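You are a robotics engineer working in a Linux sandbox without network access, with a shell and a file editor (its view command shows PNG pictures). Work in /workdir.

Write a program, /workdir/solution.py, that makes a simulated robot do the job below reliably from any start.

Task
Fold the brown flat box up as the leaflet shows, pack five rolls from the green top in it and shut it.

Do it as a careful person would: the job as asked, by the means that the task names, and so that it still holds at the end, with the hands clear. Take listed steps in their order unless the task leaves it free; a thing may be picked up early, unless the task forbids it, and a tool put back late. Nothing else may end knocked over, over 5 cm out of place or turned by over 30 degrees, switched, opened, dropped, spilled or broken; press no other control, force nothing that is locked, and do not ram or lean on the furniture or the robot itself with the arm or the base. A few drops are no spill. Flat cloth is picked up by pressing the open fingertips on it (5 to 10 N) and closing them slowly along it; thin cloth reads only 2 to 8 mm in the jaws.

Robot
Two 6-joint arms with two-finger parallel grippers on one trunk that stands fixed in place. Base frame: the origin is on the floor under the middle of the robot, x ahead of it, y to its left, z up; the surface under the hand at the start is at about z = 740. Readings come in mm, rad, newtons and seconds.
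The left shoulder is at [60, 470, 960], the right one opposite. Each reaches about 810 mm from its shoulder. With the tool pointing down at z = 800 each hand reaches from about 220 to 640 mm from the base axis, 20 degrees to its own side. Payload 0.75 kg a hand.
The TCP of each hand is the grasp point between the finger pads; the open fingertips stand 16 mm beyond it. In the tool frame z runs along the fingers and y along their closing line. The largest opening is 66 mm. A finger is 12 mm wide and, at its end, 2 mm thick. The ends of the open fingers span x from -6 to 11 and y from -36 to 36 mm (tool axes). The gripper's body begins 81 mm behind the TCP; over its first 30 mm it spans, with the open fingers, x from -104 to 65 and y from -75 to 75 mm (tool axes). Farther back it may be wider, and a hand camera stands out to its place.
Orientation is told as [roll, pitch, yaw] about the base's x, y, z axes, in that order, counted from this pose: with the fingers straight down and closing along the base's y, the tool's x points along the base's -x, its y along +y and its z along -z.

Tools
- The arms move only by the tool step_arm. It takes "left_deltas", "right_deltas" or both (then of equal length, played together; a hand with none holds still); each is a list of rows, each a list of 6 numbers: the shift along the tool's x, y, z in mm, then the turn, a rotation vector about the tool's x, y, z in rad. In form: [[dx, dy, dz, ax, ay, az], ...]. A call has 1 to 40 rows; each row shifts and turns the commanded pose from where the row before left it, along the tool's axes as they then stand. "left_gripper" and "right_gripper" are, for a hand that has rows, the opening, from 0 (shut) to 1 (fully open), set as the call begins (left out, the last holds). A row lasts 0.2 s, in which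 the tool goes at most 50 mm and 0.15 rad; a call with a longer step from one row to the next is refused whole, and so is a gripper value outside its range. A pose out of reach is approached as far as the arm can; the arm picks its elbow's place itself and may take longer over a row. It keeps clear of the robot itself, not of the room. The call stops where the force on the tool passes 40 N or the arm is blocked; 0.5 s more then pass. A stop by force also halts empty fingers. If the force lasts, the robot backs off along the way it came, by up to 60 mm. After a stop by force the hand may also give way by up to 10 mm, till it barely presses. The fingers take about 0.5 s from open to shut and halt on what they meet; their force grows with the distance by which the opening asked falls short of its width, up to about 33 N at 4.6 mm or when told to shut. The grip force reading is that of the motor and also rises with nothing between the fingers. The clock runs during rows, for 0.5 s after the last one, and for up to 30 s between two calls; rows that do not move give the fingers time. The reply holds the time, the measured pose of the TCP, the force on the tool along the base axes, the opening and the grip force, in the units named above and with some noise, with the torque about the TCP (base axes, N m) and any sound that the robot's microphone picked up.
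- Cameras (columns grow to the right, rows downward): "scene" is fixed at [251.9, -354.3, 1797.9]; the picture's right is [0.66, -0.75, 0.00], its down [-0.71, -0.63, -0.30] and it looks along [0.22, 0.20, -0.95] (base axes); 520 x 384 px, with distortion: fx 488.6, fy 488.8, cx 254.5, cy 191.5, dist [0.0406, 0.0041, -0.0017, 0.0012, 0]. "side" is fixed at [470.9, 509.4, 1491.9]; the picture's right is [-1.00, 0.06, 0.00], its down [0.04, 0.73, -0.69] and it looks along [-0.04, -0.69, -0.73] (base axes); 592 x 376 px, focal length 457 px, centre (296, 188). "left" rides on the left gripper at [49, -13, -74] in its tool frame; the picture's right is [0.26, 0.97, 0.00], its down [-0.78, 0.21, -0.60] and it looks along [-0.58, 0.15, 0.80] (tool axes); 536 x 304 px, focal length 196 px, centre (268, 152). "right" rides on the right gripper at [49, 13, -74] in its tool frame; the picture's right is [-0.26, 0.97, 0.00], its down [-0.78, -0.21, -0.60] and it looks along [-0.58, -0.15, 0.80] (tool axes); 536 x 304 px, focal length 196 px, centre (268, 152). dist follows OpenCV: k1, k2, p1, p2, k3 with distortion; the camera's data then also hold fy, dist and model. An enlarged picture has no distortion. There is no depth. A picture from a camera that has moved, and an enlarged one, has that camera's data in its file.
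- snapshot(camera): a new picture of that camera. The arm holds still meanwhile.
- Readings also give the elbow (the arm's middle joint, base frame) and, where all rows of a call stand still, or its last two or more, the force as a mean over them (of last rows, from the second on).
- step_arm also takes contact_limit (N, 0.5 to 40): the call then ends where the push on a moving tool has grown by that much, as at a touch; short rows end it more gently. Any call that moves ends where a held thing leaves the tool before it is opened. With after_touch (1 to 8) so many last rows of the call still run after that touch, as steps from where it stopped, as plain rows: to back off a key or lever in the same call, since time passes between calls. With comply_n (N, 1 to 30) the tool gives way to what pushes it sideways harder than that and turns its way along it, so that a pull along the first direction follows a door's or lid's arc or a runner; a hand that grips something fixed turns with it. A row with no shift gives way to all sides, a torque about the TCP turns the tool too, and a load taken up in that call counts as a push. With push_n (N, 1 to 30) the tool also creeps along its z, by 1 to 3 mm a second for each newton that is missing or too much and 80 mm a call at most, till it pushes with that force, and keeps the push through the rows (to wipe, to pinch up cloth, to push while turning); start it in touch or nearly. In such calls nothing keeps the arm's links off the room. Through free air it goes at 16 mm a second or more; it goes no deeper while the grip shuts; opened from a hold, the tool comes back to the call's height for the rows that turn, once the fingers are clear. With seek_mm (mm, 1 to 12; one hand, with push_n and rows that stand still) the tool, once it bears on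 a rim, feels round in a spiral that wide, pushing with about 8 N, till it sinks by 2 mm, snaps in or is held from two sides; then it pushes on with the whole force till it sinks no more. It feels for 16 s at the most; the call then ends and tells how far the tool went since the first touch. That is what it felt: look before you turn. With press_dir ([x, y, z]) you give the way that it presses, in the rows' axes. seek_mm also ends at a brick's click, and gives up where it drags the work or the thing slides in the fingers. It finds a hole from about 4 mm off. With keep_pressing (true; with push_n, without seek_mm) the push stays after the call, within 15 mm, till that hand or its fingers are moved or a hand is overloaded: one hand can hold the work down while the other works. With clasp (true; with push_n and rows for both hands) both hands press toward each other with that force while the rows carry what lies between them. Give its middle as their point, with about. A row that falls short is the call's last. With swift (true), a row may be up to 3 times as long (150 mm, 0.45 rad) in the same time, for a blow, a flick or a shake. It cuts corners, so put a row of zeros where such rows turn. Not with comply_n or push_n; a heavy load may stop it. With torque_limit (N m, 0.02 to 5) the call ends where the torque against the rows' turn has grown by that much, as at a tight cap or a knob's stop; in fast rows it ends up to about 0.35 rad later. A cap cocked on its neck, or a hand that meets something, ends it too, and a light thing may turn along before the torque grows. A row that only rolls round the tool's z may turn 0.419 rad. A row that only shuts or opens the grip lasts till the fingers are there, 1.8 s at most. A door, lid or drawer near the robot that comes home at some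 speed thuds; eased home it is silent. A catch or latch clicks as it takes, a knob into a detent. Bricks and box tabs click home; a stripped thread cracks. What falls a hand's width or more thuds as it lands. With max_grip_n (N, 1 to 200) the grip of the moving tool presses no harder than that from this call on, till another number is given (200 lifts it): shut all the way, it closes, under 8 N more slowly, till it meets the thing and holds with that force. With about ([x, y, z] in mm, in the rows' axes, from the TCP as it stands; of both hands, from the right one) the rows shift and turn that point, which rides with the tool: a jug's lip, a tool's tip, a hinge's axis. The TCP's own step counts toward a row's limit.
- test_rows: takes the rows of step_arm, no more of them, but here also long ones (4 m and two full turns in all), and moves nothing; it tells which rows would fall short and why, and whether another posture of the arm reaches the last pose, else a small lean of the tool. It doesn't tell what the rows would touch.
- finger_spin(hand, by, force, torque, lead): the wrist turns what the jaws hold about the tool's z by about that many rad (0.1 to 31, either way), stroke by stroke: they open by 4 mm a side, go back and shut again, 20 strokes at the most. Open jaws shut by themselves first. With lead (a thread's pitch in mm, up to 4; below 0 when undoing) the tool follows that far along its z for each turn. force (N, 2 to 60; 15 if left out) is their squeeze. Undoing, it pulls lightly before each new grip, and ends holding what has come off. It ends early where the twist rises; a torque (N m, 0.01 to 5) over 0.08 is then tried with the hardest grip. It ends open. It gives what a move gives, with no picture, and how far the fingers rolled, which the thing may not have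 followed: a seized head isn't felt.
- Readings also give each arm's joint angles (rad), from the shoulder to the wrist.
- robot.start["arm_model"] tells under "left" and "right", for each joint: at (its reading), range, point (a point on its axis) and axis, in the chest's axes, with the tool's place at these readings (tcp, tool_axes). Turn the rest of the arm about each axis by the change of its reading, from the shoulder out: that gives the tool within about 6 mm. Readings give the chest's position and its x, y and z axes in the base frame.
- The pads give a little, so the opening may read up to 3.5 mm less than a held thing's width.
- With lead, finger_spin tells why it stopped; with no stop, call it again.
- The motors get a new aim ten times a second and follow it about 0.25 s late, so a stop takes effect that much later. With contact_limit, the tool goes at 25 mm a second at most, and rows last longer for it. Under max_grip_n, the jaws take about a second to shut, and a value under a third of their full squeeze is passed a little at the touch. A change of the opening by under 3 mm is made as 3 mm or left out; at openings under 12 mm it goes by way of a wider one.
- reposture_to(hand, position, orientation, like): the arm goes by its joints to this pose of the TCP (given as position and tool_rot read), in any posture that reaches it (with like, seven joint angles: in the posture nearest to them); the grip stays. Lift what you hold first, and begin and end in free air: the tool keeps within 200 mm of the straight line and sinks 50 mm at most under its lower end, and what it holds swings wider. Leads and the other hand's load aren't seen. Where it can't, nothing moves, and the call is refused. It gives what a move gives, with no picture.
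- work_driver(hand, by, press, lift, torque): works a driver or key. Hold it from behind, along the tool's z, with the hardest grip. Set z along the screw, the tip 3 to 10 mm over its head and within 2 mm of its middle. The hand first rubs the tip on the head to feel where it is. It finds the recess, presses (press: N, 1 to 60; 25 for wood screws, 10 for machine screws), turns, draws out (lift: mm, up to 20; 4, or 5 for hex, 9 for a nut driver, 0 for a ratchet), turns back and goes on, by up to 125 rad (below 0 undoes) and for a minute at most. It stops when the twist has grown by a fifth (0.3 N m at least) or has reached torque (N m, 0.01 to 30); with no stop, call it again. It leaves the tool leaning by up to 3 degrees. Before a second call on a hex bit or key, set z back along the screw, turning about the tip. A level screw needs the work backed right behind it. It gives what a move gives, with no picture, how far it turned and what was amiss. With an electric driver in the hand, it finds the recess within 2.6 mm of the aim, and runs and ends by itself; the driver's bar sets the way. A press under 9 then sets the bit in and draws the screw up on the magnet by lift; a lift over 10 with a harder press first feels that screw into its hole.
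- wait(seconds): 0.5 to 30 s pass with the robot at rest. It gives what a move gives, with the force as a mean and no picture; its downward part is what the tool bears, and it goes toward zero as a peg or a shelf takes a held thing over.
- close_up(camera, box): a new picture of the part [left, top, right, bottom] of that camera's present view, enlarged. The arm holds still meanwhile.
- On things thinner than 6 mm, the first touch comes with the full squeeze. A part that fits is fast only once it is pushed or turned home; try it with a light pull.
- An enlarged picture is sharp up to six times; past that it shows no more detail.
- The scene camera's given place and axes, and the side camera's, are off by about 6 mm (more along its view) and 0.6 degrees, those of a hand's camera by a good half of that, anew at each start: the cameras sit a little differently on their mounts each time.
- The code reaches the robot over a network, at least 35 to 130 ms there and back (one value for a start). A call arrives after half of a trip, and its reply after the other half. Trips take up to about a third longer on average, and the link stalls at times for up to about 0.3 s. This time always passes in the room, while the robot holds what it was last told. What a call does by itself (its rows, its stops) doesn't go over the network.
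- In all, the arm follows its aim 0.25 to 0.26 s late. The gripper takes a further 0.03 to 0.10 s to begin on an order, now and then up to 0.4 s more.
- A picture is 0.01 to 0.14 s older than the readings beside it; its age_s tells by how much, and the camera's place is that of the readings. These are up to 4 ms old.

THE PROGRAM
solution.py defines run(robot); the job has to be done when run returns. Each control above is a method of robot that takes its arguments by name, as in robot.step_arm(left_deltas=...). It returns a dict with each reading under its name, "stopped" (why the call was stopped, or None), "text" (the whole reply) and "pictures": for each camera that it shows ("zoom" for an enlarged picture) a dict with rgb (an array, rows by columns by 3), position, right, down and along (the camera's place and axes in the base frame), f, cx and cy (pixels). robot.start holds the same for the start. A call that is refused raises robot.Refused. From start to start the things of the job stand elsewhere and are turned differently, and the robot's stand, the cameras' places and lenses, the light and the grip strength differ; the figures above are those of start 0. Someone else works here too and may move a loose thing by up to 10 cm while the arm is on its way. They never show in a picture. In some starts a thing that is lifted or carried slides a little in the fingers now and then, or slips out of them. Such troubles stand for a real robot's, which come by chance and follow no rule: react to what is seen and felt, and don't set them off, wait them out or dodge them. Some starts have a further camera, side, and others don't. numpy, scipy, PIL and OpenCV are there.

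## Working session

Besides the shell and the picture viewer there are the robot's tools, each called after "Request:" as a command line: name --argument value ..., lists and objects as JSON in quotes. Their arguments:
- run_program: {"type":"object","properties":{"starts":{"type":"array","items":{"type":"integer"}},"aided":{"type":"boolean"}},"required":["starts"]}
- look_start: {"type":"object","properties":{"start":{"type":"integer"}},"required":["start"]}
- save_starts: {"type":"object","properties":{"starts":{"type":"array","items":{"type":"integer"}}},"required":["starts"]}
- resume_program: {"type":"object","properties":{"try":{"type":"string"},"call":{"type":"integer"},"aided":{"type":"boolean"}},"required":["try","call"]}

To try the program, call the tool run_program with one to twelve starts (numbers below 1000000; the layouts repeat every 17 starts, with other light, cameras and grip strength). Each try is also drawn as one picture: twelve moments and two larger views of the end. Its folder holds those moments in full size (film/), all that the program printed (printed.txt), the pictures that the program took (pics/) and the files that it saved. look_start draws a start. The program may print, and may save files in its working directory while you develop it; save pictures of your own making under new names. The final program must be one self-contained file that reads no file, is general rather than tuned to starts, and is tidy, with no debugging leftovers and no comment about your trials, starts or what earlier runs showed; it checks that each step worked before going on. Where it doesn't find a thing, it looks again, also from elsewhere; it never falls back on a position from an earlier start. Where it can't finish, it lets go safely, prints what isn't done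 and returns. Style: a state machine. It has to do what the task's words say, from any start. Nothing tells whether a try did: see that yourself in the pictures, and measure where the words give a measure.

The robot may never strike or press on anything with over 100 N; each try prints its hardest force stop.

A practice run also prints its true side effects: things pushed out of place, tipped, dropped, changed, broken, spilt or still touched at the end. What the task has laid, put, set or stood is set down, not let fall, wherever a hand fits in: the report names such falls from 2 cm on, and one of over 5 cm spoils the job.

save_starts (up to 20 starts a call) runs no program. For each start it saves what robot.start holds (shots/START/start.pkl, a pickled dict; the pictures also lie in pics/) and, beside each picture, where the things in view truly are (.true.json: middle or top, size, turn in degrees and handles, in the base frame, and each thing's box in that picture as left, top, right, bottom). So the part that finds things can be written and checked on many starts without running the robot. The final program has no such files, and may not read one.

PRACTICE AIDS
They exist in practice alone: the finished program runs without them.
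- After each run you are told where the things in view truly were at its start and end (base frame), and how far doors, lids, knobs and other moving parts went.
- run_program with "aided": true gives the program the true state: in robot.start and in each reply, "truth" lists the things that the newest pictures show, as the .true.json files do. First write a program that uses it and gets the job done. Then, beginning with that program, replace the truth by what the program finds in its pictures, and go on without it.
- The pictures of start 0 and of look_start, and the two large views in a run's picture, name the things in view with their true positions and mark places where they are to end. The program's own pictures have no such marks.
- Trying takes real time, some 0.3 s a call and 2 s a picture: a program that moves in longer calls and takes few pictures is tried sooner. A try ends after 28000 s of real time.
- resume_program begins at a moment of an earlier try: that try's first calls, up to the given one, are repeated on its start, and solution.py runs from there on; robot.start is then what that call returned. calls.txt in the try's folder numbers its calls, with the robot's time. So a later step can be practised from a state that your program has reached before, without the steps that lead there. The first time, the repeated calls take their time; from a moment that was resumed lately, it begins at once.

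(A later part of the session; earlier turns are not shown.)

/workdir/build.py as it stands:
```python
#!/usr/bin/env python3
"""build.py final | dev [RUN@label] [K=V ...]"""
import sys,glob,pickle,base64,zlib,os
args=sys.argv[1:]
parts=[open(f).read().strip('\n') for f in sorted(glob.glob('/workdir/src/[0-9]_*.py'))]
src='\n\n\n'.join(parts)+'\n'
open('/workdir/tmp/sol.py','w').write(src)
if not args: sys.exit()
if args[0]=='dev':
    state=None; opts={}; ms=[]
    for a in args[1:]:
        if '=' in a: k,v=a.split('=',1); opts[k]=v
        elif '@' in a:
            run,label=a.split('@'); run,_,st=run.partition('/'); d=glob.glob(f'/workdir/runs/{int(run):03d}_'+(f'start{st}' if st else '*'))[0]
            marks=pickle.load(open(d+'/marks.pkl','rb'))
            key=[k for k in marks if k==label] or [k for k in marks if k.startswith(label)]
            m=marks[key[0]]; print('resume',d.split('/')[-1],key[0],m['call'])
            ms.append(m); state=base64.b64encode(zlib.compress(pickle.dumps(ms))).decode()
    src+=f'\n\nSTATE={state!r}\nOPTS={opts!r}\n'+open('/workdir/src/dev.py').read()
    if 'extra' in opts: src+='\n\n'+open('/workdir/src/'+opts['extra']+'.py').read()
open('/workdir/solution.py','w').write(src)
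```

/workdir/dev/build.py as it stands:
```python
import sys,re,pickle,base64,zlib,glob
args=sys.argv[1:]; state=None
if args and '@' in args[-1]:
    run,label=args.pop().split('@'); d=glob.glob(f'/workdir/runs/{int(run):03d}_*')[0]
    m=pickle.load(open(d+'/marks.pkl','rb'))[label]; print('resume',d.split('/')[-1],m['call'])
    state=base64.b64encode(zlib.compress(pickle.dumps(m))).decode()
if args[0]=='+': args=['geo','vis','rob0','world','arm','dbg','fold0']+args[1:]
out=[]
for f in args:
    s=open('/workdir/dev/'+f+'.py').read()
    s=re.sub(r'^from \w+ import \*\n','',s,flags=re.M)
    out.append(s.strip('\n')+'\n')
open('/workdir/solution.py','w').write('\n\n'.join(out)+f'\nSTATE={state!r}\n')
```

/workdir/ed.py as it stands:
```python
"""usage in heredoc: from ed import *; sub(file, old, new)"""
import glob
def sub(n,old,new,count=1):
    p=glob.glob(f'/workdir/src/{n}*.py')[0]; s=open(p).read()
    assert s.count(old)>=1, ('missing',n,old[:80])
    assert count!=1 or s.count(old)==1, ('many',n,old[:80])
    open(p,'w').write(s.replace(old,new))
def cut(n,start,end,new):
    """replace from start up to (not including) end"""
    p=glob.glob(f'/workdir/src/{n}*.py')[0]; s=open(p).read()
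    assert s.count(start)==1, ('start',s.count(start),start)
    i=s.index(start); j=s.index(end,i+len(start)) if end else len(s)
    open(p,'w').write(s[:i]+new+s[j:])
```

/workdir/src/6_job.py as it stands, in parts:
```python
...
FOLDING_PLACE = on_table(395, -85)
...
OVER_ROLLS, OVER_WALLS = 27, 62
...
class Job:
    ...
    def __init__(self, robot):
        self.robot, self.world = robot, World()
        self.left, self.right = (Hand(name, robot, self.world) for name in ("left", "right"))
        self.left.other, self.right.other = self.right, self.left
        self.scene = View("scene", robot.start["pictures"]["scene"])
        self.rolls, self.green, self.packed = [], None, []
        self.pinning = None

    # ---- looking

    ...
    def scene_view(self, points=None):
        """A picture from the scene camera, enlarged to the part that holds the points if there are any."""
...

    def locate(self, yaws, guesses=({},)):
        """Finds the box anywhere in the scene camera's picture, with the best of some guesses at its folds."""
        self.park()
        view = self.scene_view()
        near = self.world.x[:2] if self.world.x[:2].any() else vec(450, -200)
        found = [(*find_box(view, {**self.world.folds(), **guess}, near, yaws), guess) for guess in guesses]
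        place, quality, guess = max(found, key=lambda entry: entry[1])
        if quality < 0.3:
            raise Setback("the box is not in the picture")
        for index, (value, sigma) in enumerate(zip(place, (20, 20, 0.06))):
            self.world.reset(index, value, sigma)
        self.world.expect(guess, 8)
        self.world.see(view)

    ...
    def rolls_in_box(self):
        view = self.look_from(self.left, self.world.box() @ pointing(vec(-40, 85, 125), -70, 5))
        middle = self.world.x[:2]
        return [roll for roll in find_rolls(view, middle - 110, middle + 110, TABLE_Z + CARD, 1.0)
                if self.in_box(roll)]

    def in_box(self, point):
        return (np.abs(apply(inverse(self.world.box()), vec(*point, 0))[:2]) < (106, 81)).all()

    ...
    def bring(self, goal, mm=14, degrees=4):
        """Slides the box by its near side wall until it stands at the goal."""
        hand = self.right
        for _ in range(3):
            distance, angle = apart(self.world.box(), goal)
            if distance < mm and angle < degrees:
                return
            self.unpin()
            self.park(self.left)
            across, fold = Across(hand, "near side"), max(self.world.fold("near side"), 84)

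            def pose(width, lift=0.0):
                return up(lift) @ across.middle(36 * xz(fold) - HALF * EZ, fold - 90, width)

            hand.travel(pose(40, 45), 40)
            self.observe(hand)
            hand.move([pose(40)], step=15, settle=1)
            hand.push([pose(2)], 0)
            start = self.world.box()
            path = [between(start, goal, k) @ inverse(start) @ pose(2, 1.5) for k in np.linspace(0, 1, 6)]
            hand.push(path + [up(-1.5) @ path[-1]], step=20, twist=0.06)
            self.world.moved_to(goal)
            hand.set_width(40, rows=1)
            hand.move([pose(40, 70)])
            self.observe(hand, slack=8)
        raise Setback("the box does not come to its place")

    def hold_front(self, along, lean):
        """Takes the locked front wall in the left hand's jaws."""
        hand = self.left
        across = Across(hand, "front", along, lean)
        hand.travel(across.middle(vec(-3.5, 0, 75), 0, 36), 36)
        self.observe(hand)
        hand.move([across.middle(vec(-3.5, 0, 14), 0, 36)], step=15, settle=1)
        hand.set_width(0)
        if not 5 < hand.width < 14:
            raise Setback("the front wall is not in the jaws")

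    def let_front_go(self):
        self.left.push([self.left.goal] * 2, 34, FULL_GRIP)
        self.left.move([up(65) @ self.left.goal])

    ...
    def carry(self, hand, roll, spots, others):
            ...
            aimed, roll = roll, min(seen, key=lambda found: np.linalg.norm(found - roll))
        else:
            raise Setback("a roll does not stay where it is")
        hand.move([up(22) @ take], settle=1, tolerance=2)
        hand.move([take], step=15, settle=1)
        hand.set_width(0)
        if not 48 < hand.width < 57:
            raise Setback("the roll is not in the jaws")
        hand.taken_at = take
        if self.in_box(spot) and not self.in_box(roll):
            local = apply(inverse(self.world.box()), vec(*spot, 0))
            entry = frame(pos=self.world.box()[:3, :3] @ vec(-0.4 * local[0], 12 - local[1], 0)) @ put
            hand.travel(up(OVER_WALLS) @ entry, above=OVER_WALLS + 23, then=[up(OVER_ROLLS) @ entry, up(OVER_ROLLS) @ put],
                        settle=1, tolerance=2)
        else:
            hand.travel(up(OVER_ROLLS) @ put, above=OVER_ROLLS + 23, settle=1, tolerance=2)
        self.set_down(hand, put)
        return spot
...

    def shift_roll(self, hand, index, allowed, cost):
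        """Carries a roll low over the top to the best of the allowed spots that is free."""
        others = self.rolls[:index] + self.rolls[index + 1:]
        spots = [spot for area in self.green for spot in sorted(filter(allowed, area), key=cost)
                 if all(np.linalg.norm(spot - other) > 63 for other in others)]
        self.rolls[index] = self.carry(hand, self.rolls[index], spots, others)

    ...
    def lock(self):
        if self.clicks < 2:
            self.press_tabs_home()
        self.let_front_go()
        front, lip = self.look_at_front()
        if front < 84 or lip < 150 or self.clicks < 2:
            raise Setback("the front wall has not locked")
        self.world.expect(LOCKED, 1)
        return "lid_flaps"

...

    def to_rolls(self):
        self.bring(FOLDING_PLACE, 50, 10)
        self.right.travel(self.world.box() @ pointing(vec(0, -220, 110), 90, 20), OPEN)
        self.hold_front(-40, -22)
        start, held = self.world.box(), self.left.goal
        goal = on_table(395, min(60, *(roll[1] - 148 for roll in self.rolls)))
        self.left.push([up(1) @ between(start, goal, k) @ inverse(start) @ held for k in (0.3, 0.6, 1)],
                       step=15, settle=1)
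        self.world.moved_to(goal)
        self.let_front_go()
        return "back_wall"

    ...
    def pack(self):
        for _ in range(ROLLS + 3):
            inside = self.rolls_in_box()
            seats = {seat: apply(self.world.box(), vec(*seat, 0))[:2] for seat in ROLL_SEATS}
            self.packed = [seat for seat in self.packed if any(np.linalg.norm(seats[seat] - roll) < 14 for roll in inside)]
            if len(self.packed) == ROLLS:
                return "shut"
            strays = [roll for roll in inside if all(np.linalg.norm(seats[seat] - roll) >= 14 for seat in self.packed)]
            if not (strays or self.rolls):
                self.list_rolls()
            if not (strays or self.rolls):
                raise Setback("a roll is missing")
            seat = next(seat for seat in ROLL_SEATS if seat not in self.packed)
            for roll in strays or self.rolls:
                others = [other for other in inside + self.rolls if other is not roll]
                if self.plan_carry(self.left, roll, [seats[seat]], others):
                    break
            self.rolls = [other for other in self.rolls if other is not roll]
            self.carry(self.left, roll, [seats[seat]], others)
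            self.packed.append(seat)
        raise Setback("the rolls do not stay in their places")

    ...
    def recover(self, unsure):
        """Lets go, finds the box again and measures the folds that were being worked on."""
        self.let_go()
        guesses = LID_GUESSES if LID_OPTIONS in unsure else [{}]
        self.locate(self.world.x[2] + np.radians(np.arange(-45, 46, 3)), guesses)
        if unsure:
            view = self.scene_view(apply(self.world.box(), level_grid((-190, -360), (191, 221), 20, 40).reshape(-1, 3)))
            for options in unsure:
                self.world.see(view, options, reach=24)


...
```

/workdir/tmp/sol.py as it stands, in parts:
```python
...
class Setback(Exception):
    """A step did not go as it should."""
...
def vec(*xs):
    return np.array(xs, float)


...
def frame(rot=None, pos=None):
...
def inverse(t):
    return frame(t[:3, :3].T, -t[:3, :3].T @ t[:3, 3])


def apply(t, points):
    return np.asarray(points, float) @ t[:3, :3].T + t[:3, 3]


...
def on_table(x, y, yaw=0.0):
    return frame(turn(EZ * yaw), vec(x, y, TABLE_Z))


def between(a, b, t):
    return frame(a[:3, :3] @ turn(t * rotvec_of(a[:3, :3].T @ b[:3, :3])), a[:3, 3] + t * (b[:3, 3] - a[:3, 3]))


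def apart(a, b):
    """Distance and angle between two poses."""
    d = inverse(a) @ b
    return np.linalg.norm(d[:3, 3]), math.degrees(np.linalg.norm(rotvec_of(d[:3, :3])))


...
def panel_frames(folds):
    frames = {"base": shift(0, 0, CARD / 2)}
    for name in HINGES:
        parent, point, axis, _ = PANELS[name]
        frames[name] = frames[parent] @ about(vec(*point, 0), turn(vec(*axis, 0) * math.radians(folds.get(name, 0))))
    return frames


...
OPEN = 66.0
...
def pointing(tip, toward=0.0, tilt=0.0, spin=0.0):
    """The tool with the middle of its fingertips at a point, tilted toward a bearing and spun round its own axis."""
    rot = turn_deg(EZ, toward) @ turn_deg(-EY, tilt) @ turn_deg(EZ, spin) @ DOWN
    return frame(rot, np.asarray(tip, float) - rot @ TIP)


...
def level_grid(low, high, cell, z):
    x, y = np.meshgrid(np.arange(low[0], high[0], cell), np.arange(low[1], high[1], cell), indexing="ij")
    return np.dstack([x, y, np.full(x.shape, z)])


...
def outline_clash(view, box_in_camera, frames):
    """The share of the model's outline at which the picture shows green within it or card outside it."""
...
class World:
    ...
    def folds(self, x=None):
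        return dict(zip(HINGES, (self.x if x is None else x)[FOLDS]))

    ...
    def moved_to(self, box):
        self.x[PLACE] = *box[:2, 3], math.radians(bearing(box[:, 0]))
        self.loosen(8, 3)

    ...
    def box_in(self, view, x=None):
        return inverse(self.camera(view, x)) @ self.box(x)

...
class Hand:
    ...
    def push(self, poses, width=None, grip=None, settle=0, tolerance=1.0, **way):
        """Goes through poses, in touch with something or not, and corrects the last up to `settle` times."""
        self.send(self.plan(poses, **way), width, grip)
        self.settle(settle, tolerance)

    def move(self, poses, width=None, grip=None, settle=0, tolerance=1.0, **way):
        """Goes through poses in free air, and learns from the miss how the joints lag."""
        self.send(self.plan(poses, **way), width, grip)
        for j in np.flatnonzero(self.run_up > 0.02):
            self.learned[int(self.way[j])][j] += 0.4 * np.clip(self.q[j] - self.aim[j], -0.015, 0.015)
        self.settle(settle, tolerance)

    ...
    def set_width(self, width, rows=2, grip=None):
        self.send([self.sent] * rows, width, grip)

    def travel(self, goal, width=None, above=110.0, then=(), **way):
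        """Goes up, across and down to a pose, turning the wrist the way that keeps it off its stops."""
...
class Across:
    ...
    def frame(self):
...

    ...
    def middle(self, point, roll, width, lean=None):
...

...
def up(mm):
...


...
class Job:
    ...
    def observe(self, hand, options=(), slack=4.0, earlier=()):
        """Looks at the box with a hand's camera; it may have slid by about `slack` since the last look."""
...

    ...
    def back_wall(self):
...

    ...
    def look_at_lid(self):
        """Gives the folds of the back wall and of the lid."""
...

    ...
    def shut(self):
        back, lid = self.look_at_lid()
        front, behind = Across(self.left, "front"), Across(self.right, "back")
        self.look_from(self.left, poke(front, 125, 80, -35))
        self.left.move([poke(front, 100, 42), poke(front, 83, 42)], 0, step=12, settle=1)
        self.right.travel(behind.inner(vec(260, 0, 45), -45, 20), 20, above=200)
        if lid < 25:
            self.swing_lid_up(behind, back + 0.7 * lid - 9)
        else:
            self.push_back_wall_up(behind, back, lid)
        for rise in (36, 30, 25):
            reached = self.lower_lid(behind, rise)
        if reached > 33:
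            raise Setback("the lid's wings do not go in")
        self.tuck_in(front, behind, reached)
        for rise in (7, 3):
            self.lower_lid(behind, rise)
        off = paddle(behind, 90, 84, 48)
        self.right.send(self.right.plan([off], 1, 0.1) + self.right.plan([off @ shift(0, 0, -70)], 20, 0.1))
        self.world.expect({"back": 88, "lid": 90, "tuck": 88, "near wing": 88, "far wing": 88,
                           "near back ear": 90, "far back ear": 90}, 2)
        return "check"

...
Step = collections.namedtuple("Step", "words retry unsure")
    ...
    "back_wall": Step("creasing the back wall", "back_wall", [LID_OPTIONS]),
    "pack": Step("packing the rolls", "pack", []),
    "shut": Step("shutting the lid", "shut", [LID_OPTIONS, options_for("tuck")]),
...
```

```bash
cd /workdir && python3 - <<'E'
from ed import *
cut(6,'''        hand.taken_at = take
''','''    def shift_roll''','''        high = up(hand.pose[2, 3] - take[2, 3])
        hand.taken_at, put = high @ take, high @ put
        if self.in_box(spot) and not self.in_box(roll):
            self.lift_over_wall(hand, put, spot)
        else:
            hand.travel(up(OVER_ROLLS) @ put, above=OVER_ROLLS + 23, settle=1, tolerance=2)
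        self.set_down(hand, put)
        return spot

    def lift_over_wall(self, hand, put, spot):
        """Brings a roll low up to the box, sees that the box is still there and lifts the roll over the front wall."""
        box = self.world.box()
        local = apply(inverse(box), vec(*spot, 0))

        def pose(y, z):
            return frame(pos=box[:3, :3] @ vec(-0.4 * local[0], y - local[1], z)) @ put

        hand.travel(pose(145, OVER_ROLLS), above=OVER_ROLLS + 23)
        view = self.box_view()
        if outline_clash(view, self.world.box_in(view), panel_frames(self.world.folds())) > 0.5:
            raise Setback("the box has been moved")
        over = [pose(140, OVER_WALLS - 8), pose(130, OVER_WALLS), pose(12, OVER_WALLS), pose(12, OVER_ROLLS)]
        hand.move(over + [up(OVER_ROLLS) @ put], step=40, settle=1, tolerance=2)

    @staticmethod
    def set_down(hand, pose):
        hand.move([up(1) @ pose], step=15, settle=1)
        if hand.pose[2, 3] > pose[2, 3] + 11:
            raise Setback("something is in the roll's way")
        hand.taken_at, held = None, hand.width > 46
        hand.set_width(60, rows=1)
        hand.move([up(70) @ pose])
        if not held:
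            raise Setback("the roll has slipped from the jaws")

''')
sub(6,'''    def locate(self, yaws''','''    def box_view(self):
        return self.scene_view(apply(self.world.box(), level_grid((-190, -360), (191, 221), 20, 40).reshape(-1, 3)))

    def locate(self, yaws''')
sub(6,'''            view = self.scene_view(apply(self.world.box(), level_grid((-190, -360), (191, 221), 20, 40).reshape(-1, 3)))
''','''            view = self.box_view()
''')
sub(6,'''    def hold_front(self, along, lean):''','''    def hold_front(self, along, lean, height=14):''')
sub(6,'''across.middle(vec(-3.5, 0, 14), 0, 36)''','''across.middle(vec(-3.5, 0, height), 0, 36)''')
cut(6,'''    def to_rolls(self):''','''        self.let_front_go()
        return "back_wall"''','''    def to_rolls(self):
        if self.world.x[1] < -60:
            self.bring(FOLDING_PLACE, 50, 10)
            self.right.travel(self.world.box() @ pointing(vec(0, -220, 110), 90, 20), OPEN)
        self.hold_front(-40, -22, 30)
        start, held = self.world.box(), self.left.goal
        self.packing_place = goal = on_table(395, min([60] + [roll[1] - 148 for roll in self.rolls]))
        self.left.push([up(1) @ between(start, goal, k) @ inverse(start) @ held for k in (0.3, 0.6, 1)],
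                       step=15, settle=1)
        self.world.moved_to(goal)
''')
sub(6,'''            inside = self.rolls_in_box()
''','''            if not self.box_is_at(self.packing_place, 45, 15):
                return "to_rolls"
            inside = self.rolls_in_box()
''')
sub(6,'''        self.pinning = None

    # ---- looking''','''        self.pinning, self.packing_place = None, None

    # ---- looking''')
sub(6,'''            distance, angle = apart(self.world.box(), goal)
            if distance < mm and angle < degrees:
''','''            if self.box_is_at(goal, mm, degrees):
''')
sub(6,'''    def in_box(self, point):''','''    def box_is_at(self, place, mm, degrees):
        return np.less(apart(self.world.box(), place), (mm, degrees)).all()

    def in_box(self, point):''')
E
grep -n "def to_rolls" -A22 src/6_job.py | tail -12; grep -E "to_rolls|hold_front|look_at_lid.* ok" runs/107_start17[0-6]/log.txt | sed -E 's/(FBE|NBE|NFE|FFE|FS|NS|FW|NW|front|inner|rim|tuck|lid|back)=[-0-9/]+ ?//g; s/runs.//; s/.log.txt//' | grep -E "to_rolls:.* L|look_at_lid" | cut -c1-140 | head -12
```

```text
664-        return "back_wall"
665-
666-    def back_wall(self):
667-        for _ in range(3):
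668-            if self.look_at_lid()[0] > 15:
669-                self.park(self.right)
670-                return "pack"
671-            self.crease_back()
672-        raise Setback("the lid does not stay off the top")
673-
674-    def crease_back(self):
675-        """Tips the empty box forward, goes under the lid and raises it once, so that it stays off the top."""
107_start170:719 1126s to_rolls:1839 L10 tip -72,188,18 miss 2,-2,2 w8 g33 F8,-11,-6 | box 402 55 -1 UP 745 0 
107_start170:720 1127s to_rolls:1839 L1 tip -73,190,17 miss 0,0,1 w8 g33 F7,-11,-6 | box 401 57 0 UP 744 0 
107_start170:724 SEE right look_at_lid:1875 ok clash 0.01 1.6s box 397 57 0.0 err [-3.9  0.2  0. ] 
107_start170:739 SEE right look_at_lid:1875 ok clash 0.04 1.4s box 397 61 0.1 err [-5.1  1.   0.1] 
107_start170:815 SEE right look_at_lid:1875 ok clash 0.04 1.3s box 397 61 0.1 err [-4.6  0.9  0.1] 
107_start172:684 1053s to_rolls:1839 L10 tip -71,221,16 miss 3,3,-1 w8 g30 F6,-10,-7 | box 404 66 0 
107_start172:685 1054s to_rolls:1839 L1 tip -73,221,17 miss 1,2,0 w8 g30 F8,-10,-7 | box 403 66 1 UP 743 0 
107_start172:689 SEE right look_at_lid:1875 ok clash 0.01 1.0s box 401 63 1.0 err [-2.3 -2.7 -0. ] 
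107_start172:704 SEE right look_at_lid:1875 ok clash 0.03 1.4s box 401 67 0.8 err [-2.4 -1.6 -0.2] 
107_start172:781 SEE right look_at_lid:1875 ok clash 0.02 1.3s box 401 67 0.7 err [-1.6 -1.9 -0.3] 
107_start173:1041 1686s to_rolls:1839 L7 tip -66,164,15 miss 1,-1,-1 w8 g22 F7,-12,-0 | box 399 29 0 
107_start173:1042 1687s to_rolls:1839 L1 tip -66,166,15 miss 1,0,-1 w8 g22 F6,-9,0 | box 399 30 0 
```

```bash
cd /workdir && python3 - <<'E'
from ed import *
sub(6,'''            if not self.box_is_at(self.packing_place, 45, 15):
                return "to_rolls"
''','')
cut(6,'''    def to_rolls(self):''','''    def back_wall(self):''','''    def to_rolls(self):
        if self.packing_place is None:
            self.packing_place = on_table(395, min([60] + [roll[1] - 148 for roll in self.rolls]))
        if self.box_is_at(self.packing_place, 40, 12):
            return "back_wall"
        if self.world.x[1] < -60:
            self.bring(FOLDING_PLACE, 50, 10)
            self.right.travel(self.world.box() @ pointing(vec(0, -220, 110), 90, 20), OPEN)
        self.hold_front(-40, -22, 30)
        start, held = self.world.box(), self.left.goal
        self.left.push([up(1) @ between(start, self.packing_place, k) @ inverse(start) @ held for k in (0.3, 0.6, 1)],
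                       step=15, settle=1)
        self.world.moved_to(self.packing_place)
        self.let_front_go()
        self.observe(self.left)
        if not self.box_is_at(self.packing_place, 30, 10):
            raise Setback("the box does not come to the rolls")
        return "back_wall"

''')
sub(6,'''        back, lid = self.look_at_lid()
        front, behind''','''        back, lid = self.look_at_lid()
        if lid < 25 and not self.box_is_at(self.packing_place, 45, 15):
            return "to_rolls"
        front, behind''')
sub(6,'''Step("packing the rolls", "pack", [])''','''Step("packing the rolls", "to_rolls", [])''')
E
./build.py dev truth=0 setbacks=6; cp -r src src_115
```

```text
(no output)
```

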